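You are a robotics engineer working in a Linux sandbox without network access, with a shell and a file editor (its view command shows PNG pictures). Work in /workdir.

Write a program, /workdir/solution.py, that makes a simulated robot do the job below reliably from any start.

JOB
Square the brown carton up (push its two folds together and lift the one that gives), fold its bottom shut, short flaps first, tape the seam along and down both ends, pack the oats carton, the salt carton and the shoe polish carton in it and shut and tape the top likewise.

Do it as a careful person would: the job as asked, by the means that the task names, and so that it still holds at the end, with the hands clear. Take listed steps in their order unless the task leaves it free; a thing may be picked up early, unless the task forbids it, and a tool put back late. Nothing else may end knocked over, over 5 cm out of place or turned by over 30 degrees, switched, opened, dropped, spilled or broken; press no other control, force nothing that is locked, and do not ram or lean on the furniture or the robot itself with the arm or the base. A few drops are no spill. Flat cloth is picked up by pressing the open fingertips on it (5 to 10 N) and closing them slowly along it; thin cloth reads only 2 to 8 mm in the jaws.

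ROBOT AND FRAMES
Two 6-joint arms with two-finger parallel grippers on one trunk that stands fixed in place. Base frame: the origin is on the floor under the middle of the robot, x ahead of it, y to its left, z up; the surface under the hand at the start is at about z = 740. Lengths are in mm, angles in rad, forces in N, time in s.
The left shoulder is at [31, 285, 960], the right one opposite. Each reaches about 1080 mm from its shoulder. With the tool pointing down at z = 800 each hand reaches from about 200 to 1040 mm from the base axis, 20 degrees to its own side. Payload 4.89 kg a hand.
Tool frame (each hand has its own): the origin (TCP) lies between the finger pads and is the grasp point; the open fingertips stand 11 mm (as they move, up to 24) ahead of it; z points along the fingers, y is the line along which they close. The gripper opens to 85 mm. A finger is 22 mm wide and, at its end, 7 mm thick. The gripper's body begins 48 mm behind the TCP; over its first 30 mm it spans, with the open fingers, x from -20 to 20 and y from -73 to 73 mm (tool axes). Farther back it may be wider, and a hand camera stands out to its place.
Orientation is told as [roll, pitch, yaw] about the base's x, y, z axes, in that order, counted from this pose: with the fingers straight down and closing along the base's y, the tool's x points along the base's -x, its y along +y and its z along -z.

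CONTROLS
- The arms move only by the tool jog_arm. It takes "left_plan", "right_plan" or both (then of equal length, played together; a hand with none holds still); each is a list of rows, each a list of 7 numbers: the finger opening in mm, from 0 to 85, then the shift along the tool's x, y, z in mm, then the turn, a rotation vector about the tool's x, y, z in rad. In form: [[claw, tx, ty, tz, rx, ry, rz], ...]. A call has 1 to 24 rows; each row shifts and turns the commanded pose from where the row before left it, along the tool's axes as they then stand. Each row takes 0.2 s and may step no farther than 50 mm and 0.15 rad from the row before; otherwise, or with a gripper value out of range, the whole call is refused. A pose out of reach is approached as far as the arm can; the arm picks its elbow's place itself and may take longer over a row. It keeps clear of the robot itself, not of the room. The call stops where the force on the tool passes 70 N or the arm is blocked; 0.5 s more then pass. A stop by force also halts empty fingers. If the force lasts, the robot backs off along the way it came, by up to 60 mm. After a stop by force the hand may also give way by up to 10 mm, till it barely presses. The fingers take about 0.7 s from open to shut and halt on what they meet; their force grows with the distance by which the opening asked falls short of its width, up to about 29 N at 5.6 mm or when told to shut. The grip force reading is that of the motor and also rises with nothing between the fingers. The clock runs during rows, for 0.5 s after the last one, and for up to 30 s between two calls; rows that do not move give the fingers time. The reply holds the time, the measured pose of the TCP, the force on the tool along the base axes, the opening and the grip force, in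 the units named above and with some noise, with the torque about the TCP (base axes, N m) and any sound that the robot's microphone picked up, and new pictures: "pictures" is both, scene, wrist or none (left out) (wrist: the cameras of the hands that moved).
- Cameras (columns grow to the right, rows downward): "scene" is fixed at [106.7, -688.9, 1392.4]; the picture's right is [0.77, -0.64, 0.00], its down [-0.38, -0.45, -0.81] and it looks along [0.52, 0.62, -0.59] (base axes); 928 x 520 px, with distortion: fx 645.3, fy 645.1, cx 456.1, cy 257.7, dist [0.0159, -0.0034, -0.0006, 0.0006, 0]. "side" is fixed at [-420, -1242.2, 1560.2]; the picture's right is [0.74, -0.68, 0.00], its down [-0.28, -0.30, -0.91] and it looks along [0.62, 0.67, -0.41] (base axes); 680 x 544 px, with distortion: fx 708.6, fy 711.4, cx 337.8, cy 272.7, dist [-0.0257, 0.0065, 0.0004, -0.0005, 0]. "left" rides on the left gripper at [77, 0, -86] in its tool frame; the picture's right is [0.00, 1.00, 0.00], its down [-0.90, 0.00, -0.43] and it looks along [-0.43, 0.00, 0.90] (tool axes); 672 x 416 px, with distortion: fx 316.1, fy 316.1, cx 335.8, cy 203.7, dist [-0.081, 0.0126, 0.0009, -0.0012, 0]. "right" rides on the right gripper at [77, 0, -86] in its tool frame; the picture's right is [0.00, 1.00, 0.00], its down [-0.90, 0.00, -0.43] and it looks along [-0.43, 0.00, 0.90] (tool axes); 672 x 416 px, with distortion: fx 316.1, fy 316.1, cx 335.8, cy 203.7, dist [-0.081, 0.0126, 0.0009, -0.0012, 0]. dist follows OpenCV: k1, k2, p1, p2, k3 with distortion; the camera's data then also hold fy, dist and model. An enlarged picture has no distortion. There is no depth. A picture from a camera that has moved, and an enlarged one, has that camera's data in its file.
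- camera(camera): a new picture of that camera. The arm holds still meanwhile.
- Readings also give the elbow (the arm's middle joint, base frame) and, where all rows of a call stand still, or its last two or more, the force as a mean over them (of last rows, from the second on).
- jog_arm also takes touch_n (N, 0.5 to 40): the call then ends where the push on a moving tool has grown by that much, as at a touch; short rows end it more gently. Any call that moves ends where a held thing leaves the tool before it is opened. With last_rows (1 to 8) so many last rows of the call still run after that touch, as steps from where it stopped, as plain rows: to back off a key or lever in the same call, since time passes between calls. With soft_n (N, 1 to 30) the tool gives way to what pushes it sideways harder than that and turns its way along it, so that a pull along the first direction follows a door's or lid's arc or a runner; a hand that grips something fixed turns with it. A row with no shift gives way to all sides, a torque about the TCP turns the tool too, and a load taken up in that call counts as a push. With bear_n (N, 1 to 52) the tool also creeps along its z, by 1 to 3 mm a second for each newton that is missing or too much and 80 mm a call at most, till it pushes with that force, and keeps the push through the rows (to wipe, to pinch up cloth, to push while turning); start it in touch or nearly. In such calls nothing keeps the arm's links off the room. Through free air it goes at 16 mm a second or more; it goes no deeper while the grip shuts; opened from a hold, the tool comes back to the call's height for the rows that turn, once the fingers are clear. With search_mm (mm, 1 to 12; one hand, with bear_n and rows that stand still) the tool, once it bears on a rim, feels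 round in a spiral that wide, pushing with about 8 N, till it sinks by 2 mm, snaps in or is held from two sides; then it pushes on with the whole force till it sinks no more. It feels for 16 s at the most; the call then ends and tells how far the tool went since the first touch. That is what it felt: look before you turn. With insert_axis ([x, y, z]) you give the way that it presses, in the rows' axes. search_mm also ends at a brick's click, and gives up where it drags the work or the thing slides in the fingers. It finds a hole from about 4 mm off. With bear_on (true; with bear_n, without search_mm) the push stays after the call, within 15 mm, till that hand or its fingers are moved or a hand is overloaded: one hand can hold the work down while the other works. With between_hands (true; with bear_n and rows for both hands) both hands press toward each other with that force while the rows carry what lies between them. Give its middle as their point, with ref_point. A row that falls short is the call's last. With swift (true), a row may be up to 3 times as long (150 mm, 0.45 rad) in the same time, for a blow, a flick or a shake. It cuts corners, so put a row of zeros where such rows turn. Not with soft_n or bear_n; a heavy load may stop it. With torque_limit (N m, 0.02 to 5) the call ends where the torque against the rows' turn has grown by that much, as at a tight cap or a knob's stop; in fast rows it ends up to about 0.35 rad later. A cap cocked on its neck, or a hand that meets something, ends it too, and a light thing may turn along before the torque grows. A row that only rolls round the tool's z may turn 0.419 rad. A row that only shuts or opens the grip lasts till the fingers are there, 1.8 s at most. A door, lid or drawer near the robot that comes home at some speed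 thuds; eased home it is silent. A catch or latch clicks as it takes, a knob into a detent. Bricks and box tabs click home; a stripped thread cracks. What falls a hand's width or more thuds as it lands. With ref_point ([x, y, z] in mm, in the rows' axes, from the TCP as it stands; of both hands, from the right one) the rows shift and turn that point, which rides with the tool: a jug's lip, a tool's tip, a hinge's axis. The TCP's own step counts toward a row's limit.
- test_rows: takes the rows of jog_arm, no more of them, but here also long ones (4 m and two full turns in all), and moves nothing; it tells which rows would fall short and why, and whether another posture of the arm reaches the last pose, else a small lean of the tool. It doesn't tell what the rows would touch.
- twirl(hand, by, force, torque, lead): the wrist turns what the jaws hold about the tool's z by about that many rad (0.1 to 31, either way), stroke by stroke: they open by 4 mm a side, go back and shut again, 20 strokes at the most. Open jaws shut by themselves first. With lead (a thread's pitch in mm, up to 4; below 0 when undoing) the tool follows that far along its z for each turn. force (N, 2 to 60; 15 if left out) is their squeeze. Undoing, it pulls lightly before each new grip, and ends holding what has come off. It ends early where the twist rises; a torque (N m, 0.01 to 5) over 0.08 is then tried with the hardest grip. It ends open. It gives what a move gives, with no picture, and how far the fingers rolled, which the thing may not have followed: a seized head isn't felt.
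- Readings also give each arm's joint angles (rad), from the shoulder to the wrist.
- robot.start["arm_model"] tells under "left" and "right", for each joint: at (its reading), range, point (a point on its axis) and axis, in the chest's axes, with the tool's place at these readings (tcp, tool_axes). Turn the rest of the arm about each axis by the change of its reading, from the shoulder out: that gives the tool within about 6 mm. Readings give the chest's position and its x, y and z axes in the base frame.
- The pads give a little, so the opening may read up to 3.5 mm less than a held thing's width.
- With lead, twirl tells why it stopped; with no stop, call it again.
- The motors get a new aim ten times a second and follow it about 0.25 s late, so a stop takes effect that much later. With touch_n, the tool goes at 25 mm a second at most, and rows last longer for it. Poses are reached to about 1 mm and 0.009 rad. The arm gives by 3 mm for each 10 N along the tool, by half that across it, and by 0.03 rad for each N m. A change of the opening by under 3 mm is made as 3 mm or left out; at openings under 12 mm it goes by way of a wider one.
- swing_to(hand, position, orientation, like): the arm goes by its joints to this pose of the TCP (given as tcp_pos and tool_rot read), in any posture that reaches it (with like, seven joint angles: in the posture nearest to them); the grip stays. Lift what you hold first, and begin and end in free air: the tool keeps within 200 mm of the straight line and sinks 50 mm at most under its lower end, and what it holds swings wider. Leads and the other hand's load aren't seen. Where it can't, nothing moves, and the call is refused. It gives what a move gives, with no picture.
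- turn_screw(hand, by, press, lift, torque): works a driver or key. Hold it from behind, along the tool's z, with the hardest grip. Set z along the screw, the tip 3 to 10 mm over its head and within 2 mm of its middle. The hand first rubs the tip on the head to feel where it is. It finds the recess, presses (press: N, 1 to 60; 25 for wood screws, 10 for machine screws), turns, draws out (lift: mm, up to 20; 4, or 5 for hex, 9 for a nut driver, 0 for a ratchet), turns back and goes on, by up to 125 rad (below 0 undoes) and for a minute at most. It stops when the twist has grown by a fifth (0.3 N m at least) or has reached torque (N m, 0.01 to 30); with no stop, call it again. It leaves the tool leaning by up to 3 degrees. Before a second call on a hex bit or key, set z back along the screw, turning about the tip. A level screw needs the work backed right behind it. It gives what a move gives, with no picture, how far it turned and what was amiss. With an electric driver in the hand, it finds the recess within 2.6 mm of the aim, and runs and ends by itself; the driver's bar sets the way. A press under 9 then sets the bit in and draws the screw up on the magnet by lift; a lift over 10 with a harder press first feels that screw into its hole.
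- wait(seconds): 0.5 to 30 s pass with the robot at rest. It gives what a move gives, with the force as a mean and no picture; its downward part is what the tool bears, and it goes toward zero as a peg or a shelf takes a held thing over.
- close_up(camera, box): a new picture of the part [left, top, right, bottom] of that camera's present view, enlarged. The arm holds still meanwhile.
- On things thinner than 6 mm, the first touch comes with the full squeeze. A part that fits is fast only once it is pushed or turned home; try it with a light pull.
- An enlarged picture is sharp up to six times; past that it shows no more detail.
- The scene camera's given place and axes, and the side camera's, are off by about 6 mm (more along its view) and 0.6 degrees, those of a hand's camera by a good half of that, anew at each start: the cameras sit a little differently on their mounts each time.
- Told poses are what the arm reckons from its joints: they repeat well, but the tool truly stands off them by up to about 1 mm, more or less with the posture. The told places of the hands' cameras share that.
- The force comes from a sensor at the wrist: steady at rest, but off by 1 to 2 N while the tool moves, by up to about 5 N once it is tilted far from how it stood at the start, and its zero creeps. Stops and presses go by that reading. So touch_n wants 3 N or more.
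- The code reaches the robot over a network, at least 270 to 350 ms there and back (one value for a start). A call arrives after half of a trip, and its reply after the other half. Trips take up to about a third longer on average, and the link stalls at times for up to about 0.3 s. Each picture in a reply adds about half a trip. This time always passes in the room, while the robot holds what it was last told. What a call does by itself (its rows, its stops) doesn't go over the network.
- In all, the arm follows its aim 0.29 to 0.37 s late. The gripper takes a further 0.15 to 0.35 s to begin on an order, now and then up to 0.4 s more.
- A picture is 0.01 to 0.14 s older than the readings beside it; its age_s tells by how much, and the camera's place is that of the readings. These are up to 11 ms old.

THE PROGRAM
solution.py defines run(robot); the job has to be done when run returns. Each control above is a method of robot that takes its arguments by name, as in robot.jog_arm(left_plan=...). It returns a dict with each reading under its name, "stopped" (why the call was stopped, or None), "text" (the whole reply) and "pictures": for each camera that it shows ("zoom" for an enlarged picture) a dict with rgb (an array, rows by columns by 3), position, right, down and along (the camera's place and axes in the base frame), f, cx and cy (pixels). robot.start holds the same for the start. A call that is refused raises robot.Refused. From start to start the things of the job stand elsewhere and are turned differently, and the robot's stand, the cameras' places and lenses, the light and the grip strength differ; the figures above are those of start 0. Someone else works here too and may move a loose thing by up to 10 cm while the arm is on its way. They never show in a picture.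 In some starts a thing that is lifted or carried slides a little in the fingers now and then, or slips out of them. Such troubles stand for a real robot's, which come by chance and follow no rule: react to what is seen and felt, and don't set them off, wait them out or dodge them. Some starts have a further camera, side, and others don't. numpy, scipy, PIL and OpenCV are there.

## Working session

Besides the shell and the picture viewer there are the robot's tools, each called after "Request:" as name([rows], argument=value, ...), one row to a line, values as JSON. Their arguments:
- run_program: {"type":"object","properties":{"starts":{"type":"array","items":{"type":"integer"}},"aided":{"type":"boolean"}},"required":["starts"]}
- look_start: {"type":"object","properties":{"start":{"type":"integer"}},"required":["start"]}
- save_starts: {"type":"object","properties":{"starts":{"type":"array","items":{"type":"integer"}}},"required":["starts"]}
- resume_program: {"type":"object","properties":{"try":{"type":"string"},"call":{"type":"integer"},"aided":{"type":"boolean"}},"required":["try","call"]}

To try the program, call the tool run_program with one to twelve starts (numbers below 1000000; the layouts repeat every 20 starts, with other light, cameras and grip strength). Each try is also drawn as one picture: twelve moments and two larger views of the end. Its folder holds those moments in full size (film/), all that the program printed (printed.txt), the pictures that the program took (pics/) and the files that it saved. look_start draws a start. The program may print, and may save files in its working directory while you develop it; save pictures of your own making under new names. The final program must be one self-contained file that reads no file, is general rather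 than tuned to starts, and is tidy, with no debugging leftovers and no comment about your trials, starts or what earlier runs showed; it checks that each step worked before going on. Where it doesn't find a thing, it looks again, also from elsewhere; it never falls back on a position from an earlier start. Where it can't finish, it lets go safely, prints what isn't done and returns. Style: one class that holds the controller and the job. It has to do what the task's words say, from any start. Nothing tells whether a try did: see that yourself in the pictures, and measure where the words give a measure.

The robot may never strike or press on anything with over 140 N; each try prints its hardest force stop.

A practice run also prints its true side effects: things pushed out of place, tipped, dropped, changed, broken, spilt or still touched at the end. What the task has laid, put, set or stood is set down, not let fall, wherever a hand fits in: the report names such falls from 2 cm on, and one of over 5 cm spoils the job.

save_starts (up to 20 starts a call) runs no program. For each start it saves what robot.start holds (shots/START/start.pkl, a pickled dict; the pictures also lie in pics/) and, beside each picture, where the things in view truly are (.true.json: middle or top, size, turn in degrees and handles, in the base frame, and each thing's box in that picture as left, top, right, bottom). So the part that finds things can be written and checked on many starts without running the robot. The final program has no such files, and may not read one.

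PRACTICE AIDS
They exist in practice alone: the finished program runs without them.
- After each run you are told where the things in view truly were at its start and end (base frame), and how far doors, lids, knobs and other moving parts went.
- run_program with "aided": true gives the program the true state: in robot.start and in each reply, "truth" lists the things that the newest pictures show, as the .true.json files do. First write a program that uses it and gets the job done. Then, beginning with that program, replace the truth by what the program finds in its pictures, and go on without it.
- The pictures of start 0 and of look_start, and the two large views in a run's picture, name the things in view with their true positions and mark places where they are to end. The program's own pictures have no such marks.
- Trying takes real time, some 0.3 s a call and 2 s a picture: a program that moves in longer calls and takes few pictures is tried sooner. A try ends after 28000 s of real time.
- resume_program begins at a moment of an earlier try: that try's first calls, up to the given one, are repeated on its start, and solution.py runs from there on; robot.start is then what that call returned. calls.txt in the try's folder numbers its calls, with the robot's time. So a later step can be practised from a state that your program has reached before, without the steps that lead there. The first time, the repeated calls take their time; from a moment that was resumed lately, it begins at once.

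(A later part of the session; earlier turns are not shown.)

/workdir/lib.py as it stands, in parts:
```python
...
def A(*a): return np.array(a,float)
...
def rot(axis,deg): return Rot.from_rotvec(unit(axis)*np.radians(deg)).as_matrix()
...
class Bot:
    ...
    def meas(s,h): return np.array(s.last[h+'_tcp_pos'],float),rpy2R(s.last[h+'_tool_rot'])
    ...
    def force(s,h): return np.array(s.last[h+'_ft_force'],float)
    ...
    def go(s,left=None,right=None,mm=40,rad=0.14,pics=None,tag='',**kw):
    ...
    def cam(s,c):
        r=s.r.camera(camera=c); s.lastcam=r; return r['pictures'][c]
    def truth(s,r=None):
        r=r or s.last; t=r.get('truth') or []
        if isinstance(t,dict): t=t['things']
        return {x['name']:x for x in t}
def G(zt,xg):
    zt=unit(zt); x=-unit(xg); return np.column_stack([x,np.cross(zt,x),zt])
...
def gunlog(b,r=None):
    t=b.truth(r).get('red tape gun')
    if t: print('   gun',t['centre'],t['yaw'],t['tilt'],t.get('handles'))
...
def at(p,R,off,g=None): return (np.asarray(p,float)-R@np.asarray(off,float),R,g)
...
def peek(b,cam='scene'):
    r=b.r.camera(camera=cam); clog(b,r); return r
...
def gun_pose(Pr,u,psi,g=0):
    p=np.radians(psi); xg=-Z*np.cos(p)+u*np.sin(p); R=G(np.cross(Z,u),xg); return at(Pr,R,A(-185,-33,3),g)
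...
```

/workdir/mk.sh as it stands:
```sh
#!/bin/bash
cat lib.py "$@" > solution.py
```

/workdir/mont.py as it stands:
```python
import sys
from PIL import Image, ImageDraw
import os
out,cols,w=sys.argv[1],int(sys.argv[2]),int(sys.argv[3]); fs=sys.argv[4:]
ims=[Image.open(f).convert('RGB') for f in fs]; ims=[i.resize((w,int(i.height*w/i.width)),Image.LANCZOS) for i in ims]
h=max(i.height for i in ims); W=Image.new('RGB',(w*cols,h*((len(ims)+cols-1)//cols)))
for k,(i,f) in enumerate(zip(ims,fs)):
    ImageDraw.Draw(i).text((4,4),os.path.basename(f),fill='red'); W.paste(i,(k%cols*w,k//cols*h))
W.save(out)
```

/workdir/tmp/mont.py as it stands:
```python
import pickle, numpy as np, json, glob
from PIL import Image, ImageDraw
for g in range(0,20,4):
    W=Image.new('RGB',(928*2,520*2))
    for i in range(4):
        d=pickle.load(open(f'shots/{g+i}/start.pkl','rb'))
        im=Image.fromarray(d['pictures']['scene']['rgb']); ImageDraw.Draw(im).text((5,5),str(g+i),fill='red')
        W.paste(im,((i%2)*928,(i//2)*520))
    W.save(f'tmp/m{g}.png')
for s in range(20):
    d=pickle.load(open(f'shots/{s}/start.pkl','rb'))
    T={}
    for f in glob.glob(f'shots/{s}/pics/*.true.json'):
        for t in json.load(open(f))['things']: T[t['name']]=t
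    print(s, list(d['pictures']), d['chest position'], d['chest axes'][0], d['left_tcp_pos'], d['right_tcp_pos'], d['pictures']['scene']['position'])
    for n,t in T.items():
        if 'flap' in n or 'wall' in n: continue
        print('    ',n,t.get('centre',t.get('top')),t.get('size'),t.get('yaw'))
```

Request:
resume_program(try="012_start12", call=44, aided=true)

```text
start 12: the program ran to its end; ended at 196 s after 28 calls; force stops 0; side effects: order gun is still touched; picture: runs/016_start12/film.png
truly, at the start (base frame, mm): brown carton middle [595.0, -130.0, 742.0], turned -90.0 degrees; oats carton middle [731.0, 108.0, 760.0], turned -9.0 degrees; brown carton inside top [550.0, -130.0, 828.0], turned -90.0 degrees; salt carton middle [596.0, 176.0, 758.0], turned 69.0 degrees; shoe polish carton middle [440.0, 84.0, 755.0], turned -153.0 degrees; brown carton right top flap middle [685.0, -335.0, 745.0], turned to -0.0 degrees (shut 90.0, open 0.0); brown carton back top flap middle [689.0, -300.0, 752.0], turned to 0.0 degrees (shut 90.0, open 0.0); brown carton right wall middle [595.0, -335.0, 745.0], turned to 2.0 degrees (shut 90.0, open 0.0); brown carton back wall middle [595.0, -300.0, 752.0], turned to 178.0 degrees (shut 90.0, open 0.0); red tape gun middle [619.0, -571.0, 769.0], turned 10.0 degrees; brown carton right bottom flap middle [505.0, -335.0, 745.0], turned to -0.0 degrees (shut 90.0, open 0.0); brown carton back bottom flap middle [501.0, -300.0, 752.0], turned to 0.0 degrees (shut 90.0, open 0.0); eight tile middle [590.0, 410.0, 777.0], turned -90.0 degrees; seven tile middle [660.0, 410.0, 777.0], turned -90.0 degrees; brown carton front top flap middle [689.0, -130.0, 742.0], turned to 0.0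 degrees (shut 90.0, open 0.0); three tile middle [590.0, 460.0, 777.0], turned -90.0 degrees
truly, at the end (base frame, mm): brown carton middle [516.0, -233.0, 876.0], turned -45.0 degrees; oats carton middle [731.0, 108.0, 760.0], turned -9.0 degrees; brown carton inside top [577.0, -172.0, 921.0], turned -45.0 degrees; salt carton middle [597.0, 182.0, 758.0], turned 69.0 degrees; shoe polish carton middle [440.0, 84.0, 755.0], turned -153.0 degrees; red tape gun middle [714.0, -389.0, 1165.0], turned 56.0 degrees; brown carton back bottom flap middle [618.0, -133.0, 958.0], turned to 44.7 degrees (shut 90.0, open 0.0); brown carton front bottom flap middle [538.0, -211.0, 956.0], turned to 48.0 degrees (shut 90.0, open 0.0); brown carton left bottom flap middle [522.0, -117.0, 925.0], turned to 87.4 degrees (shut 90.0, open 0.0); brown carton right bottom flap middle [633.0, -228.0, 925.0], turned to 87.1 degrees (shut 90.0, open 0.0); brown carton back wall middle [639.0, -111.0, 876.0], turned to 90.3 degrees (shut 90.0, open 0.0); brown carton left wall middle [492.0, -86.0, 876.0], turned to 89.7 degrees (shut 90.0, open 0.0); brown carton right wall middle [664.0, -258.0, 876.0], turned to 89.7 degrees (shut 90.0, open 0.0); brown carton back top flap middle [639.0, -112.0, 783.0], turned to 1.2 degrees (shut 90.0, open 0.0); brown carton front top flap middle [516.0, -233.0, 783.0], turned to 0.0 degrees (shut 90.0, open 0.0); brown carton left top flap middle [492.0, -86.0, 787.0], turned to 0.0 degrees (shut 90.0, open 0.0)
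truly, parts that move: brown carton right top flap turns from 90 (shut) to 0 (open) degrees: -0 at the start, -0 to -0 on the way, -0 at the end; brown carton back top flap turns from 90 (shut) to 0 (open) degrees: 0 at the start, 0 to 3.3 on the way, 1.2 at the end; brown carton right wall turns from 90 (shut) to 0 (open) degrees: 2 at the start, 2 to 89.7 on the way, 89.7 at the end; brown carton back wall turns from 90 (shut) to 0 (open) degrees: 178 at the start, 90.3 to 178 on the way, 90.3 at the end; brown carton right bottom flap turns from 90 (shut) to 0 (open) degrees: -0 at the start, -0 to 93.2 on the way, 87.1 at the end; brown carton back bottom flap turns from 90 (shut) to 0 (open) degrees: 0 at the start, 0 to 87.5 on the way, 44.7 at the end; brown carton front top flap turns from 90 (shut) to 0 (open) degrees: 0 at the start, -0.9 to 0.7 on the way, 0 at the end; brown carton left bottom flap turns from 90 (shut) to 0 (open) degrees: 68.4 at the start, 68.3 to 92.7 on the way, 87.4 at the end
   C [517.0, -231.0, 876.0] y-45.0 t90 bb=0.0 bt=0.2 bw=91.0 fb=0.0 ft=0.6 lb=68.4 lt=0.0 lw=89.0 rb=68.7 rt=-0.0 rw=89.0 
[ 579. -170.  876.] [ 70.7 -70.7   0. ]
[151.0] long 1 | r [ 599.2 -220.5  957.2] err [0.1 0.2 2.3] 0.1d F [-0.4 -0.4  2.9] gap 0.0
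   C [518.0, -227.0, 876.0] y-45.0 t90 bb=0.0 bt=3.0 bw=91.5 fb=87.7 ft=-0.5 lb=92.7 lt=0.0 lw=88.5 rb=92.7 rt=-0.0 rw=88.5 
   C [517.0, -228.0, 876.0] y-45.0 t90 bb=0.0 bt=1.8 bw=91.5 fb=48.5 ft=0.6 lb=88.4 lt=0.0 lw=88.5 rb=85.9 rt=-0.0 rw=88.5 
[167.3] long 2 | l [ 594.6 -154.3  957.9] err [0.3 0.4 3. ] 0.1d F [ 1.4 -0.6  5.8] gap 0.0
   C [515.0, -234.0, 876.0] y-45.0 t90 bb=87.5 bt=0.9 bw=90.3 fb=48.0 ft=0.0 lb=89.6 lt=0.0 lw=89.7 rb=89.6 rt=-0.0 rw=89.7 
   C [516.0, -233.0, 876.0] y-45.0 t90 bb=44.7 bt=1.2 bw=90.3 fb=48.0 ft=0.0 lb=87.4 lt=0.0 lw=89.7 rb=87.1 rt=-0.0 rw=89.7 
(array([ 578., -172.,  876.]), array([ 0.7, -0.7,  0. ]), array([0., 0., 1.]))
[180.1] grip 0 | r [ 576.4 -594.3  771.5] err [ 0.7  1.6 -0.5] 0.1d F [0.1 0.2 0.6] gap 22.0
[187.6] lifted | r [ 586.2 -645.  1123.7] err [ 1.8  0.4 -1.3] 0.4d F [  1.5  -0.5 -10.3] gap 22.0
[191.3] hanging | r [ 586.6 -645.8 1183.9] err [ 2.2 -0.4 -1.1] 0.3d F [ 1.9 -0.7 -9.1] gap 22.0
[-49.7  52.2   0.   28.7  -9.4  59.9   0. ]
[193.9] swung | r [ 699.5 -380.1 1210.9] err [0. 0. 0.] 0.0d F [ 2.8  0.1 -9.1] gap 22.0
[-31.6  11.    0.   88.7   9.5 -13.5  -0.2]
   C [516.0, -233.0, 876.0] y-45.0 t90 bb=44.7 bt=1.2 bw=90.3 fb=48.0 ft=0.0 lb=87.4 lt=0.0 lw=89.7 rb=87.1 rw=89.7 
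   gun [714.0, -389.0, 1165.0] 56.0 91 [[701.0, -379.0, 1258.0]]
```

```bash
cd /workdir
tail -n 7 runs/016_start12/calls.txt; cat > e3.py <<'E'
def run(robot):
    b=Bot(robot); c=A(578,-172,876); u=rot(Z,-45)@X; v=np.cross(Z,u); top=928.5; b.gap['right']=0
    def fl(tag):
        F=b.force('right')-F0; P,R=b.meas('right'); p=P+R@A(-185,-33,3)-c; print(tag,'roller u %.1f v %.1f z %.1f'%(p@u,p@v,p[2]+876-top),'F u %.1f v %.1f z %.1f'%(F@u,F@v,F[2]),'gap',b.last['right_finger_gap'],'L',b.force('left'),b.last['stopped'] or '')
    log=b.log; b.log=lambda t,h: log(t,h) if t or b.last['stopped'] else 0
    RL=rot(v,-25)@G(-Z,u); lp=lambda h: at(c-75*u+(top-876+h)*Z,RL,A(11,0,10),85)
    print(RL[:,2]*100)
    b.go(left=[lp(110),lp(60)]); b.go(left=lp(-10),mm=5,touch_n=10,tag='left'); peek(b)
    gp=lambda a,z,psi: gun_pose(A(c[0],c[1],top+z)+a*u,u,psi)
    b.go(right=[gp(160,40,-5),gp(160,-55,-5),gp(146,-55,-5)],mm=20); F0=b.force('right'); fl('near')
    b.go(right=gp(132,-55,-5),mm=2); fl('press'); r=peek(b); gunlog(b,r)
    for z in(-40,-20,-2):
        b.go(right=gp(132,z,-5),mm=4); fl('up')
    r=peek(b); gunlog(b,r); b.cam('left'); b.cam('right'); b.cam('side')
    b.go(right=[gp(122+10*np.cos(t),-2+12*np.sin(t),-5) for t in np.radians([20,40,60,80,90])],mm=3); fl('corner')
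    for a in(100,70,40):
        b.go(right=gp(a,10,-5),mm=5); fl('top')
    r=peek(b); gunlog(b,r); b.cam('left'); b.cam('right'); b.cam('side'); print([k for k in b.truth(r)]); print(b.last['text'])
E
./mk.sh e3.py
```

```text
66 187.6 s jog_arm
67 191.3 s jog_arm
68 193.9 s swing_to
69 194.2 s camera
70 194.8 s camera
71 195.3 s camera
72 195.8 s camera
```

Request:
resume_program(try="016_start12", call=68, aided=true)

```text
start 12: the program ran to its end; ended at 226 s after 21 calls; force stops 0; side effects: order carton back bottom is still touched; order carton front bottom is still touched; order gun is still touched; picture: runs/017_start12/film.png
truly, at the start (base frame, mm): brown carton middle [595.0, -130.0, 742.0], turned -90.0 degrees; oats carton middle [731.0, 108.0, 760.0], turned -9.0 degrees; brown carton inside top [550.0, -130.0, 828.0], turned -90.0 degrees; salt carton middle [596.0, 176.0, 758.0], turned 69.0 degrees; shoe polish carton middle [440.0, 84.0, 755.0], turned -153.0 degrees; brown carton right top flap middle [685.0, -335.0, 745.0], turned to -0.0 degrees (shut 90.0, open 0.0); brown carton back top flap middle [689.0, -300.0, 752.0], turned to 0.0 degrees (shut 90.0, open 0.0); brown carton right wall middle [595.0, -335.0, 745.0], turned to 2.0 degrees (shut 90.0, open 0.0); brown carton back wall middle [595.0, -300.0, 752.0], turned to 178.0 degrees (shut 90.0, open 0.0); red tape gun middle [619.0, -571.0, 769.0], turned 10.0 degrees; brown carton right bottom flap middle [505.0, -335.0, 745.0], turned to -0.0 degrees (shut 90.0, open 0.0); brown carton back bottom flap middle [501.0, -300.0, 752.0], turned to 0.0 degrees (shut 90.0, open 0.0); eight tile middle [590.0, 410.0, 777.0], turned -90.0 degrees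; seven tile middle [660.0, 410.0, 777.0], turned -90.0 degrees; brown carton front top flap middle [689.0, -130.0, 742.0], turned to 0.0 degrees (shut 90.0, open 0.0); three tile middle [590.0, 460.0, 777.0], turned -90.0 degrees
truly, at the end (base frame, mm): brown carton middle [514.0, -233.0, 876.0], turned -45.0 degrees; oats carton middle [731.0, 108.0, 760.0], turned -9.0 degrees; brown carton inside top [575.0, -172.0, 921.0], turned -45.0 degrees; salt carton middle [597.0, 182.0, 758.0], turned 69.0 degrees; shoe polish carton middle [440.0, 84.0, 755.0], turned -153.0 degrees; brown carton left bottom flap middle [520.0, -116.0, 924.0], turned to 88.8 degrees (shut 90.0, open 0.0); red tape gun middle [664.0, -260.0, 1086.0], turned -44.0 degrees; brown carton back bottom flap middle [607.0, -139.0, 940.0], turned to 72.5 degrees (shut 90.0, open 0.0); brown carton front bottom flap middle [543.0, -204.0, 939.0], turned to 73.8 degrees (shut 90.0, open 0.0); brown carton left wall middle [489.0, -85.0, 876.0], turned to 90.0 degrees (shut 90.0, open 0.0); brown carton back wall middle [636.0, -110.0, 876.0], turned to 90.0 degrees (shut 90.0, open 0.0); brown carton right bottom flap middle [631.0, -227.0, 924.0], turned to 88.8 degrees (shut 90.0, open 0.0); brown carton left top flap middle [489.0, -85.0, 786.0], turned to 0.0 degrees (shut 90.0, open 0.0); brown carton back top flap middle [636.0, -110.0, 783.0], turned to 0.4 degrees (shut 90.0, open 0.0); brown carton right wall middle [661.0, -257.0, 876.0], turned to 90.0 degrees (shut 90.0, open 0.0); brown carton front top flap middle [514.0, -233.0, 783.0], turned to 0.8 degrees (shut 90.0, open 0.0)
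truly, parts that move: brown carton right top flap turns from 90 (shut) to 0 (open) degrees: -0 at the start, -0 to -0 on the way, -0 at the end; brown carton back top flap turns from 90 (shut) to 0 (open) degrees: 0 at the start, 0 to 3.3 on the way, 0.4 at the end; brown carton right wall turns from 90 (shut) to 0 (open) degrees: 2 at the start, 2 to 90 on the way, 90 at the end; brown carton back wall turns from 90 (shut) to 0 (open) degrees: 178 at the start, 90 to 178 on the way, 90 at the end; brown carton right bottom flap turns from 90 (shut) to 0 (open) degrees: -0 at the start, -0 to 93.2 on the way, 88.8 at the end; brown carton back bottom flap turns from 90 (shut) to 0 (open) degrees: 0 at the start, 0 to 87.5 on the way, 72.5 at the end; brown carton front top flap turns from 90 (shut) to 0 (open) degrees: 0 at the start, -0.9 to 1 on the way, 0.8 at the end; brown carton left bottom flap turns from 90 (shut) to 0 (open) degrees: 68.4 at the start, 68.3 to 92.7 on the way, 88.8 at the end
w=89.8 
near roller u 146.4 v -0.3 z -55.6 F u 0.0 v 0.0 z 0.0 gap 22.0 L [ 1.  -1.4  5.4] 
press roller u 134.4 v -0.1 z -55.8 F u 3.0 v -0.5 z 1.2 gap 22.0 L [ 0.3 -0.4  5.8] 
   C [515.0, -233.0, 876.0] y-45.0 t90 bb=72.0 bt=0.7 bw=90.2 fb=73.7 ft=0.5 lb=88.8 lt=0.0 lw=89.8 rb=88.8 rw=89.8 
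   gun [716.0, -310.0, 1007.0] 122.0 91 [[708.0, -304.0, 1102.0]]
up roller u 134.1 v -0.2 z -40.7 F u 2.5 v -0.6 z -0.9 gap 22.0 L [0.1 0.1 5.3] 
up roller u 134.1 v -0.2 z -20.3 F u 1.5 v -0.2 z -0.5 gap 22.0 L [-0.1  0.1  5.5] 
up roller u 133.5 v -0.3 z -2.4 F u 1.6 v -0.4 z 0.0 gap 22.0 L [-0.3  0.1  5.5] 
   C [515.0, -233.0, 876.0] y-45.0 t90 bb=72.0 bt=0.7 bw=90.2 fb=73.7 ft=0.5 lb=88.8 lt=0.0 lw=89.8 rb=88.8 rw=89.8 
   gun [716.0, -310.0, 1060.0] 121.0 91 [[708.0, -304.0, 1155.0]]
corner roller u 123.2 v 0.0 z 10.7 F u 2.4 v -0.3 z 4.3 gap 22.0 L [ 0.4 -0.5  5.1] 
top roller u 109.5 v 1.5 z 12.3 F u 9.1 v 0.5 z 15.9 gap 23.1 L [-1.2  0.9  5.8] 
top roller u 80.9 v 0.7 z 11.9 F u 8.7 v -0.2 z 14.4 gap 27.3 L [-1.4  0.8  5.4] 
top roller u 52.9 v 0.6 z 10.5 F u 8.9 v -1.1 z 9.1 gap 31.8 L [-2.7  1.8  4.8] 
   C [514.0, -233.0, 876.0] y-45.0 t90 bb=72.5 bt=0.4 bw=90.0 fb=73.8 ft=0.8 lb=88.8 lt=0.0 lw=90.0 rb=88.8 rw=90.0 
   gun [665.0, -260.0, 1086.0] -45.0 90 [[631.0, -227.0, 1168.0]]
['brown carton', 'oats carton', 'brown carton inside', 'salt carton', 'shoe polish carton', 'brown carton left bottom flap', 'red tape gun', 'brown carton back bottom flap', 'brown carton front bottom flap', 'brown carton left wall', 'brown carton back wall', 'brown carton right bottom flap', 'brown carton left top flap', 'brown carton back top flap', 'brown carton right wall', 'brown carton front top flap']
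time_s: 223.3
left_tcp_pos: [528.5, -122.0, 955.6]
left_tool_rot: [-0.002, -0.436, -0.789]
left_ft_force: [-2.7, 1.8, 4.8]
left_ft_torque: [-0.03, 0.04, 0.0]
left_finger_gap: 87.1
left_grip_force: 2.7
left_joint angles: [0.649, 0.435, 0.0, 1.709, 2.576, 1.51, -0.127]
left_elbow: [199.0, 306.1, 1345.1]
right_tcp_pos: [640.7, -239.0, 1122.9]
right_tool_rot: [-1.646, 1.539, 2.276]
right_ft_force: [8.4, -6.7, -0.8]
right_ft_torque: [-0.63, -1.74, 0.11]
right_finger_gap: 31.8
right_grip_force: 28.1
right_joint angles: [-0.307, 0.068, 0.0, 1.929, 0.431, -0.483, 0.035]
right_elbow: [90.2, -421.9, 1383.8]
right joints allow a turn about the tool's z of: [2.967, -3.142]
chest position: [-0.0, -0.3, 960.1]
chest axes: [[1.0, 0.0, 0.0001], [0.0, 1.0, 0.0001], [-0.0001, -0.0001, 1.0]]
```

```bash
cd /workdir; head -8 runs/017_start12/printed.txt | cut -c1-250; ls runs/017_start12/pics | grep png | tr '\n' ' '; python3 mont.py tmp/m.png 2 800 $(ls runs/017_start12/pics/*.png | tail -8)
```

```text
[ 29.9 -29.9 -90.6]
[199.7] left | l [ 530.3 -122.9  955.3] err [0. 0. 0.] 0.0d F [-0.7  0.9  5. ] gap 87.1 STOP stopped in row 13 (left hand): the force on the tool changed by as muc
   C [515.0, -234.0, 876.0] y-45.0 t90 bb=72.2 bt=0.9 bw=90.2 fb=74.4 ft=0.4 lb=88.9 lt=0.0 lw=89.8 rb=88.8 rw=89.8 
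near roller u 146.4 v -0.3 z -55.6 F u 0.0 v 0.0 z 0.0 gap 22.0 L [ 1.  -1.4  5.4] 
press roller u 134.4 v -0.1 z -55.8 F u 3.0 v -0.5 z 1.2 gap 22.0 L [ 0.3 -0.4  5.8] 
   C [515.0, -233.0, 876.0] y-45.0 t90 bb=72.0 bt=0.7 bw=90.2 fb=73.7 ft=0.5 lb=88.8 lt=0.0 lw=89.8 rb=88.8 rw=89.8 
   gun [716.0, -310.0, 1007.0] 122.0 91 [[708.0, -304.0, 1102.0]]
up roller u 134.1 v -0.2 z -40.7 F u 2.5 v -0.6 z -0.9 gap 22.0 L [0.1 0.1 5.3] 
097_scene.png 100_scene.png 104_scene.png 105_left.png 106_right.png 107_side.png 112_scene.png 113_left.png 114_right.png 115_side.png 
```

View /workdir/tmp/m.png

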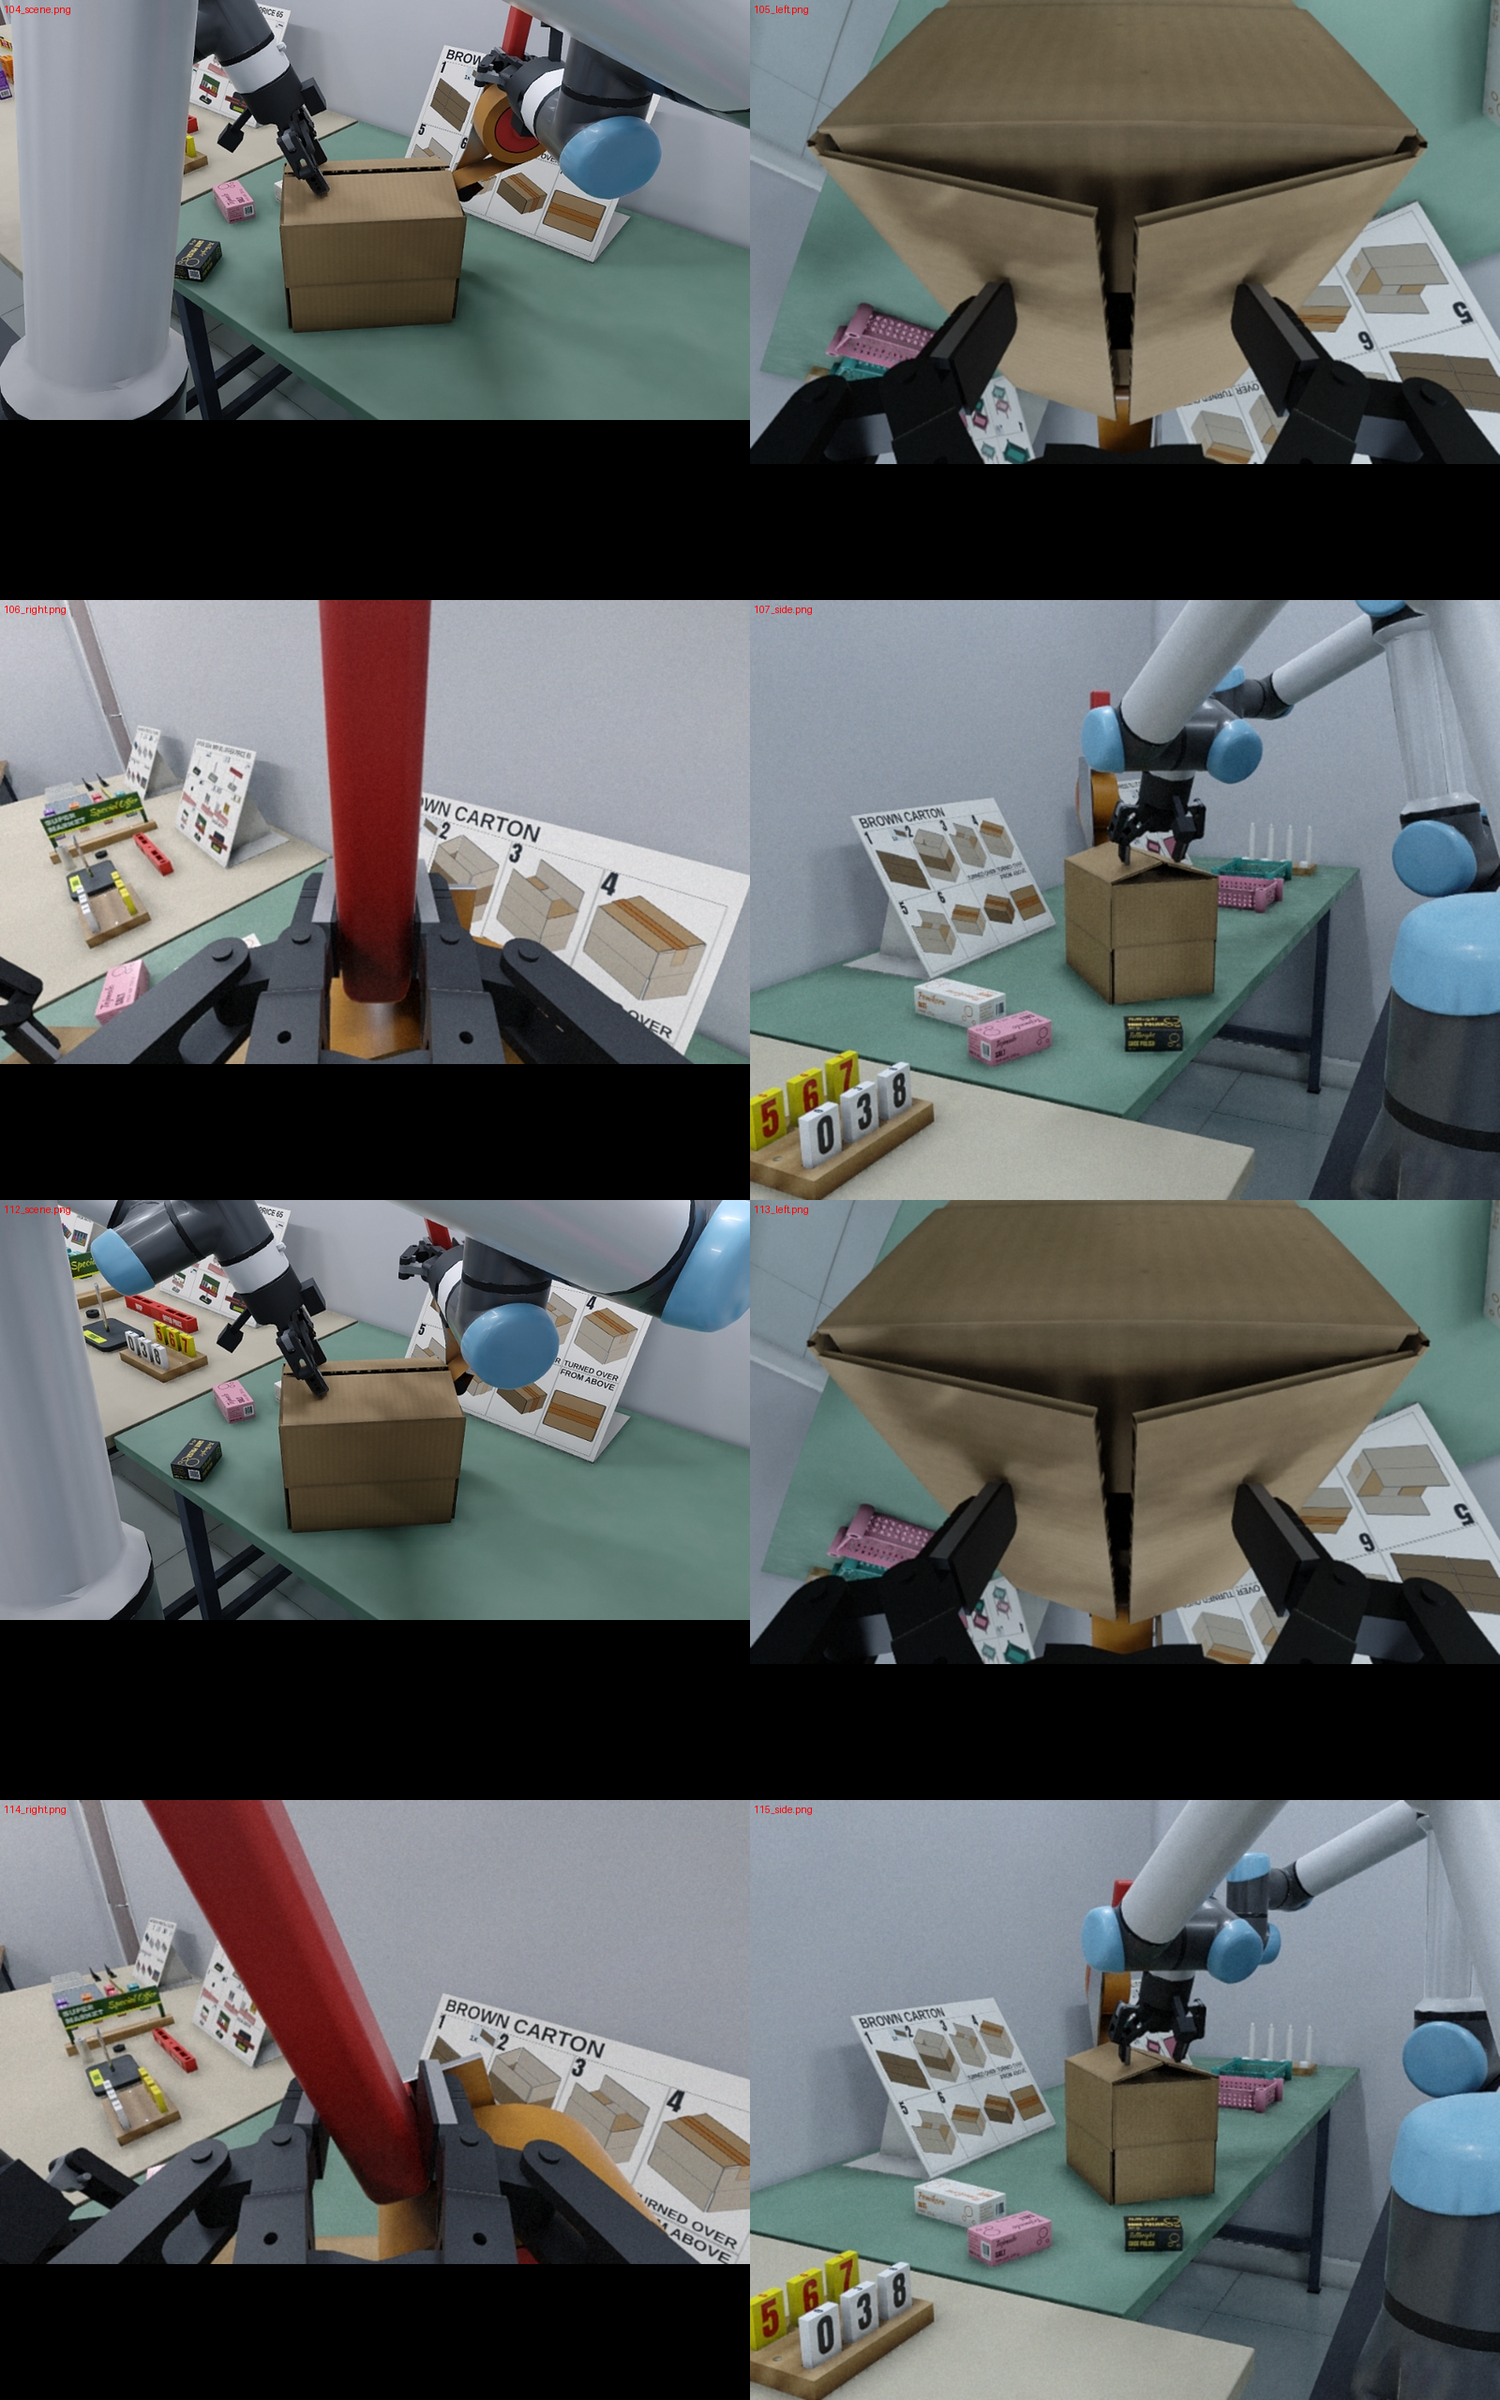

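```bash
cd /workdir; python3 - <<'E'
s=open('e3.py').read()
s=s.replace("b.go(left=lp(-10),mm=5,touch_n=10,tag='left')","b.go(left=lp(-4),mm=5,tag='left')").replace("gp(132,","gp(130,").replace("; print([k for k in b.truth(r)]); print(b.last['text'])","").replace("    print(RL[:,2]*100)\n","").replace("b.cam('left'); b.cam('right'); b.cam('side')\n    b.go(right=[gp(122","\n    b.go(right=[gp(122").replace("122+10*np","122+8*np")
open('e3.py','w').write(s)
E
./mk.sh e3.py
```

```text
(no output)
```

Request:
resume_program(try="016_start12", call=68, aided=true)

```text
start 12: the program ran to its end; ended at 224 s after 18 calls; force stops 0; side effects: order carton back bottom is still touched; order carton front bottom is still touched; order gun is still touched; picture: runs/018_start12/film.png
truly, at the start (base frame, mm): brown carton middle [595.0, -130.0, 742.0], turned -90.0 degrees; oats carton middle [731.0, 108.0, 760.0], turned -9.0 degrees; brown carton inside top [550.0, -130.0, 828.0], turned -90.0 degrees; salt carton middle [596.0, 176.0, 758.0], turned 69.0 degrees; shoe polish carton middle [440.0, 84.0, 755.0], turned -153.0 degrees; brown carton right top flap middle [685.0, -335.0, 745.0], turned to -0.0 degrees (shut 90.0, open 0.0); brown carton back top flap middle [689.0, -300.0, 752.0], turned to 0.0 degrees (shut 90.0, open 0.0); brown carton right wall middle [595.0, -335.0, 745.0], turned to 2.0 degrees (shut 90.0, open 0.0); brown carton back wall middle [595.0, -300.0, 752.0], turned to 178.0 degrees (shut 90.0, open 0.0); red tape gun middle [619.0, -571.0, 769.0], turned 10.0 degrees; brown carton right bottom flap middle [505.0, -335.0, 745.0], turned to -0.0 degrees (shut 90.0, open 0.0); brown carton back bottom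 flap middle [501.0, -300.0, 752.0], turned to 0.0 degrees (shut 90.0, open 0.0); eight tile middle [590.0, 410.0, 777.0], turned -90.0 degrees; seven tile middle [660.0, 410.0, 777.0], turned -90.0 degrees; brown carton front top flap middle [689.0, -130.0, 742.0], turned to 0.0 degrees (shut 90.0, open 0.0); three tile middle [590.0, 460.0, 777.0], turned -90.0 degrees
truly, at the end (base frame, mm): brown carton middle [515.0, -232.0, 876.0], turned -45.0 degrees; oats carton middle [731.0, 108.0, 760.0], turned -9.0 degrees; brown carton inside top [576.0, -171.0, 921.0], turned -45.0 degrees; salt carton middle [597.0, 182.0, 758.0], turned 69.0 degrees; shoe polish carton middle [440.0, 84.0, 755.0], turned -153.0 degrees; brown carton left bottom flap middle [521.0, -116.0, 923.0], turned to 89.6 degrees (shut 90.0, open 0.0); red tape gun middle [666.0, -261.0, 1084.0], turned -43.0 degrees; brown carton back bottom flap middle [608.0, -140.0, 929.0], turned to 88.0 degrees (shut 90.0, open 0.0); brown carton front bottom flap middle [546.0, -202.0, 929.0], turned to 87.6 degrees (shut 90.0, open 0.0); brown carton left wall middle [490.0, -85.0, 876.0], turned to 89.8 degrees (shut 90.0, open 0.0); brown carton back wall middle [638.0, -110.0, 876.0], turned to 90.2 degrees (shut 90.0, open 0.0); brown carton right bottom flap middle [632.0, -227.0, 923.0], turned to 89.6 degrees (shut 90.0, open 0.0); brown carton left top flap middle [490.0, -85.0, 786.0], turned to 0.0 degrees (shut 90.0, open 0.0); brown carton back top flap middle [638.0, -110.0, 783.0], turned to 1.0 degrees (shut 90.0, open 0.0); brown carton front top flap middle [515.0, -232.0, 783.0], turned to 0.3 degrees (shut 90.0, open 0.0); brown carton right wall middle [663.0, -257.0, 876.0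], turned to 89.8 degrees (shut 90.0, open 0.0)
truly, parts that move: brown carton right top flap turns from 90 (shut) to 0 (open) degrees: -0 at the start, -0 to -0 on the way, -0 at the end; brown carton back top flap turns from 90 (shut) to 0 (open) degrees: 0 at the start, 0 to 1.2 on the way, 1 at the end; brown carton right wall turns from 90 (shut) to 0 (open) degrees: 2 at the start, 2 to 89.8 on the way, 89.8 at the end; brown carton back wall turns from 90 (shut) to 0 (open) degrees: 178 at the start, 90.2 to 178 on the way, 90.2 at the end; brown carton right bottom flap turns from 90 (shut) to 0 (open) degrees: -0 at the start, -0 to 89.6 on the way, 89.6 at the end; brown carton back bottom flap turns from 90 (shut) to 0 (open) degrees: 0 at the start, 0 to 88 on the way, 88 at the end; brown carton front top flap turns from 90 (shut) to 0 (open) degrees: 0 at the start, 0 to 0.3 on the way, 0.3 at the end; brown carton front bottom flap turns from 90 (shut) to 0 (open) degrees: 48 at the start, 48 to 87.6 on the way, 87.6 at the end
[199.8] left | l [ 530.5 -123.1  944. ] err [ 1.5 -0.1  5.8] 0.4d F [ 1.7 -2.5 10.5] gap 87.5
   C [516.0, -234.0, 876.0] y-45.0 t90 bb=85.9 bt=1.0 bw=90.2 fb=86.6 ft=0.3 lb=89.5 lt=0.0 lw=89.8 rb=89.5 rw=89.8 
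near roller u 144.2 v 0.2 z -54.8 F u 0.0 v 0.0 z 0.0 gap 22.0 L [ 1.2 -2.6  9.4] 
press roller u 133.4 v 0.3 z -55.7 F u 3.4 v -0.3 z 0.7 gap 22.0 L [ 0.  -0.8  9.8] 
   C [515.0, -233.0, 876.0] y-45.0 t90 bb=87.2 bt=1.0 bw=90.2 fb=87.6 ft=0.3 lb=89.6 lt=0.0 lw=89.8 rb=89.6 rw=89.8 
   gun [715.0, -309.0, 1008.0] 116.0 91 [[706.0, -302.0, 1102.0]]
up roller u 133.0 v -0.2 z -41.5 F u 3.0 v -0.7 z -0.4 gap 22.0 L [-0.5 -0.6  9.9] 
up roller u 133.0 v 0.1 z -20.8 F u 2.3 v -1.1 z -1.4 gap 22.0 L [-0.5 -0.3  9.6] 
up roller u 133.4 v -0.6 z -3.2 F u 2.8 v -0.4 z -1.0 gap 22.0 L [-0.4 -0.6  9.9] 
   C [515.0, -233.0, 877.0] y-45.0 t90 bb=87.4 bt=1.0 bw=90.3 fb=87.6 ft=0.3 lb=89.6 lt=0.0 lw=89.7 rb=89.6 rw=89.7 
   gun [716.0, -309.0, 1060.0] 118.0 91 [[706.0, -302.0, 1155.0]]
corner roller u 126.3 v -0.1 z 9.0 F u 4.0 v -1.6 z 0.3 gap 22.0 L [-0.8 -0.4  9.8] 
top roller u 109.4 v 1.0 z 11.9 F u 8.2 v 0.1 z 12.6 gap 24.1 L [-0.5 -0.4  9.1] 
top roller u 81.3 v 0.8 z 11.6 F u 7.8 v 0.4 z 11.2 gap 28.0 L [-0.9  0.1  9. ] 
top roller u 52.9 v 1.0 z 10.6 F u 9.0 v 0.1 z 8.7 gap 32.5 L [-1.4  0.4  9. ] 
   C [515.0, -233.0, 876.0] y-45.0 t90 bb=88.0 bt=1.0 bw=90.3 fb=87.6 ft=0.3 lb=89.6 lt=0.0 lw=89.7 rb=89.6 rw=89.7 
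   gun [666.0, -261.0, 1084.0] -43.0 90 [[630.0, -227.0, 1165.0]]
```

```bash
cd /workdir; cat > e3.py <<'E'
def run(robot):
    b=Bot(robot); c=A(577,-171,876); u=rot(Z,-45)@X; v=np.cross(Z,u); top=928.5; b.gap['right']=0; b.gap['left']=85
    def fl(tag):
        F=b.force('right')-F0; P,R=b.meas('right'); p=P+R@A(-185,-33,3)-c; print(tag,'roller u %.1f v %.1f z %.1f'%(p@u,p@v,p[2]+876-top),'F u %.1f v %.1f z %.1f'%(F@u,F@v,F[2]),'gap',b.last['right_finger_gap'],'L',b.force('left'),b.last['stopped'] or '')
    log=b.log; b.log=lambda t,h: log(t,h) if t or b.last['stopped'] else 0
    RL=rot(v,-25)@G(-Z,u); lp=lambda h: at(c-75*u+(top-876+h)*Z,RL,A(11,0,10),85)
    b.go(left=[lp(110),lp(60)]); b.go(left=lp(-8),mm=5,tag='left'); peek(b)
    gp=lambda a,z,psi: gun_pose(A(c[0],c[1],top+z)+a*u,u,psi)
    b.go(right=[gp(160,40,-5),gp(160,-55,-5),gp(146,-55,-5)],mm=20); F0=b.force('right'); fl('near')
    b.go(right=gp(127,-55,-5),mm=2); fl('press')
    b.go(right=gp(127,-2,-5),mm=4); fl('up')
    for a,z in((127,6),(125,12),(121,15),(114,14),(105,12.5),(70,12.5),(40,12.5)):
        b.go(right=gp(a,z,-5),mm=4); fl('top')
    r=peek(b); gunlog(b,r); b.cam('left'); b.cam('right'); b.cam('side')
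E
./mk.sh e3.py
```

```text
(no output)
```

Request:
resume_program(try="016_start12", call=68, aided=true)

```text
start 12: the program ran to its end; ended at 225 s after 17 calls; force stops 0; side effects: order carton back bottom is still touched; order carton front bottom is still touched; order gun is still touched; picture: runs/019_start12/film.png
truly, at the start (base frame, mm): brown carton middle [595.0, -130.0, 742.0], turned -90.0 degrees; oats carton middle [731.0, 108.0, 760.0], turned -9.0 degrees; brown carton inside top [550.0, -130.0, 828.0], turned -90.0 degrees; salt carton middle [596.0, 176.0, 758.0], turned 69.0 degrees; shoe polish carton middle [440.0, 84.0, 755.0], turned -153.0 degrees; brown carton right top flap middle [685.0, -335.0, 745.0], turned to -0.0 degrees (shut 90.0, open 0.0); brown carton back top flap middle [689.0, -300.0, 752.0], turned to 0.0 degrees (shut 90.0, open 0.0); brown carton right wall middle [595.0, -335.0, 745.0], turned to 2.0 degrees (shut 90.0, open 0.0); brown carton back wall middle [595.0, -300.0, 752.0], turned to 178.0 degrees (shut 90.0, open 0.0); red tape gun middle [619.0, -571.0, 769.0], turned 10.0 degrees; brown carton right bottom flap middle [505.0, -335.0, 745.0], turned to -0.0 degrees (shut 90.0, open 0.0); brown carton back bottom flap middle [501.0, -300.0, 752.0], turned to 0.0 degrees (shut 90.0, open 0.0); eight tile middle [590.0, 410.0, 777.0], turned -90.0 degrees; seven tile middle [660.0, 410.0, 777.0], turned -90.0 degrees; brown carton front top flap middle [689.0, -130.0, 742.0], turned to 0.0 degrees (shut 90.0, open 0.0); three tile middle [590.0, 460.0, 777.0], turned -90.0 degrees
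truly, at the end (base frame, mm): brown carton middle [515.0, -233.0, 876.0], turned -45.0 degrees; oats carton middle [731.0, 108.0, 760.0], turned -9.0 degrees; brown carton inside top [577.0, -171.0, 921.0], turned -45.0 degrees; salt carton middle [597.0, 182.0, 758.0], turned 69.0 degrees; shoe polish carton middle [440.0, 84.0, 755.0], turned -153.0 degrees; brown carton left bottom flap middle [521.0, -116.0, 923.0], turned to 90.0 degrees (shut 90.0, open 0.0); red tape gun middle [650.0, -244.0, 1076.0], turned 132.0 degrees; brown carton left wall middle [491.0, -86.0, 876.0], turned to 89.6 degrees (shut 90.0, open 0.0); brown carton back bottom flap middle [608.0, -141.0, 927.0], turned to 90.3 degrees (shut 90.0, open 0.0); brown carton front bottom flap middle [546.0, -202.0, 927.0], turned to 90.3 degrees (shut 90.0, open 0.0); brown carton back wall middle [638.0, -110.0, 876.0], turned to 90.4 degrees (shut 90.0, open 0.0); brown carton right bottom flap middle [633.0, -227.0, 923.0], turned to 90.0 degrees (shut 90.0, open 0.0); brown carton left top flap middle [491.0, -86.0, 786.0], turned to 0.0 degrees (shut 90.0, open 0.0); brown carton back top flap middle [638.0, -111.0, 783.0], turned to 0.9 degrees (shut 90.0, open 0.0); brown carton front top flap middle [516.0, -233.0, 783.0], turned to 0.3 degrees (shut 90.0, open 0.0); brown carton right wall middle [663.0, -257.0, 876.0], turned to 89.6 degrees (shut 90.0, open 0.0)
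truly, parts that move: brown carton right top flap turns from 90 (shut) to 0 (open) degrees: -0 at the start, -0 to -0 on the way, -0 at the end; brown carton back top flap turns from 90 (shut) to 0 (open) degrees: 0 at the start, 0 to 1.2 on the way, 0.9 at the end; brown carton right wall turns from 90 (shut) to 0 (open) degrees: 2 at the start, 2 to 89.7 on the way, 89.6 at the end; brown carton back wall turns from 90 (shut) to 0 (open) degrees: 178 at the start, 90.3 to 178 on the way, 90.4 at the end; brown carton right bottom flap turns from 90 (shut) to 0 (open) degrees: -0 at the start, -0 to 90 on the way, 90 at the end; brown carton back bottom flap turns from 90 (shut) to 0 (open) degrees: 0 at the start, 0 to 90.3 on the way, 90.3 at the end; brown carton front top flap turns from 90 (shut) to 0 (open) degrees: 0 at the start, 0 to 0.3 on the way, 0.3 at the end; brown carton front bottom flap turns from 90 (shut) to 0 (open) degrees: 48 at the start, 48 to 90.3 on the way, 90.3 at the end
[199.9] left | l [ 529.1 -121.8  940.7] err [1.1 0.2 6.5] 0.5d F [ 1.7 -2.7 11.6] gap 87.8
   C [516.0, -233.0, 877.0] y-45.0 t90 bb=90.0 bt=0.9 bw=90.3 fb=90.0 ft=0.3 lb=89.7 lt=0.0 lw=89.7 rb=89.7 rw=89.7 
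near roller u 145.2 v 0.4 z -55.1 F u 0.0 v 0.0 z 0.0 gap 22.0 L [ 1.8 -2.5 12. ] 
press roller u 132.8 v 0.5 z -56.1 F u 4.7 v 0.3 z 1.2 gap 22.4 L [ 0.  -0.7 11.9] 
up roller u 131.9 v -0.4 z -2.9 F u 3.7 v -0.5 z -1.0 gap 22.4 L [-0.9  0.3 12.5] 
top roller u 129.4 v -0.1 z 6.3 F u 2.5 v 0.0 z 1.5 gap 22.4 L [ 0.5 -0.6 11.7] 
top roller u 124.2 v -0.0 z 12.3 F u 0.0 v 0.0 z 0.2 gap 22.0 L [ 0.3 -1.2 11.7] 
top roller u 120.8 v -0.1 z 15.5 F u 0.8 v 0.5 z 0.2 gap 22.0 L [ 0.4 -0.7 12. ] 
top roller u 112.5 v 0.3 z 15.3 F u 0.6 v 1.2 z 6.5 gap 22.0 L [ 1.  -1.2 10.9] 
top roller u 103.9 v -0.2 z 14.9 F u 1.5 v -0.1 z 9.4 gap 22.0 L [ 0.8 -1.3 11.3] 
top roller u 68.6 v -0.1 z 14.5 F u 1.3 v 0.4 z 8.5 gap 22.0 L [ 0.7 -1.  11.2] 
top roller u 39.5 v 0.2 z 14.4 F u 1.6 v -0.1 z 7.4 gap 22.0 L [ 0.4 -1.2 11.1] 
   C [515.0, -233.0, 876.0] y-45.0 t90 bb=90.3 bt=0.9 bw=90.4 fb=90.3 ft=0.3 lb=90.0 lt=0.0 lw=89.6 rb=90.0 rw=89.6 
   gun [650.0, -244.0, 1077.0] 132.0 90 [[643.0, -238.0, 1171.0]]
```

```bash
cd /workdir; python3 mont.py tmp/m.png 2 800 $(ls runs/019_start12/pics/*.png | tail -4)
```

```text
(no output)
```

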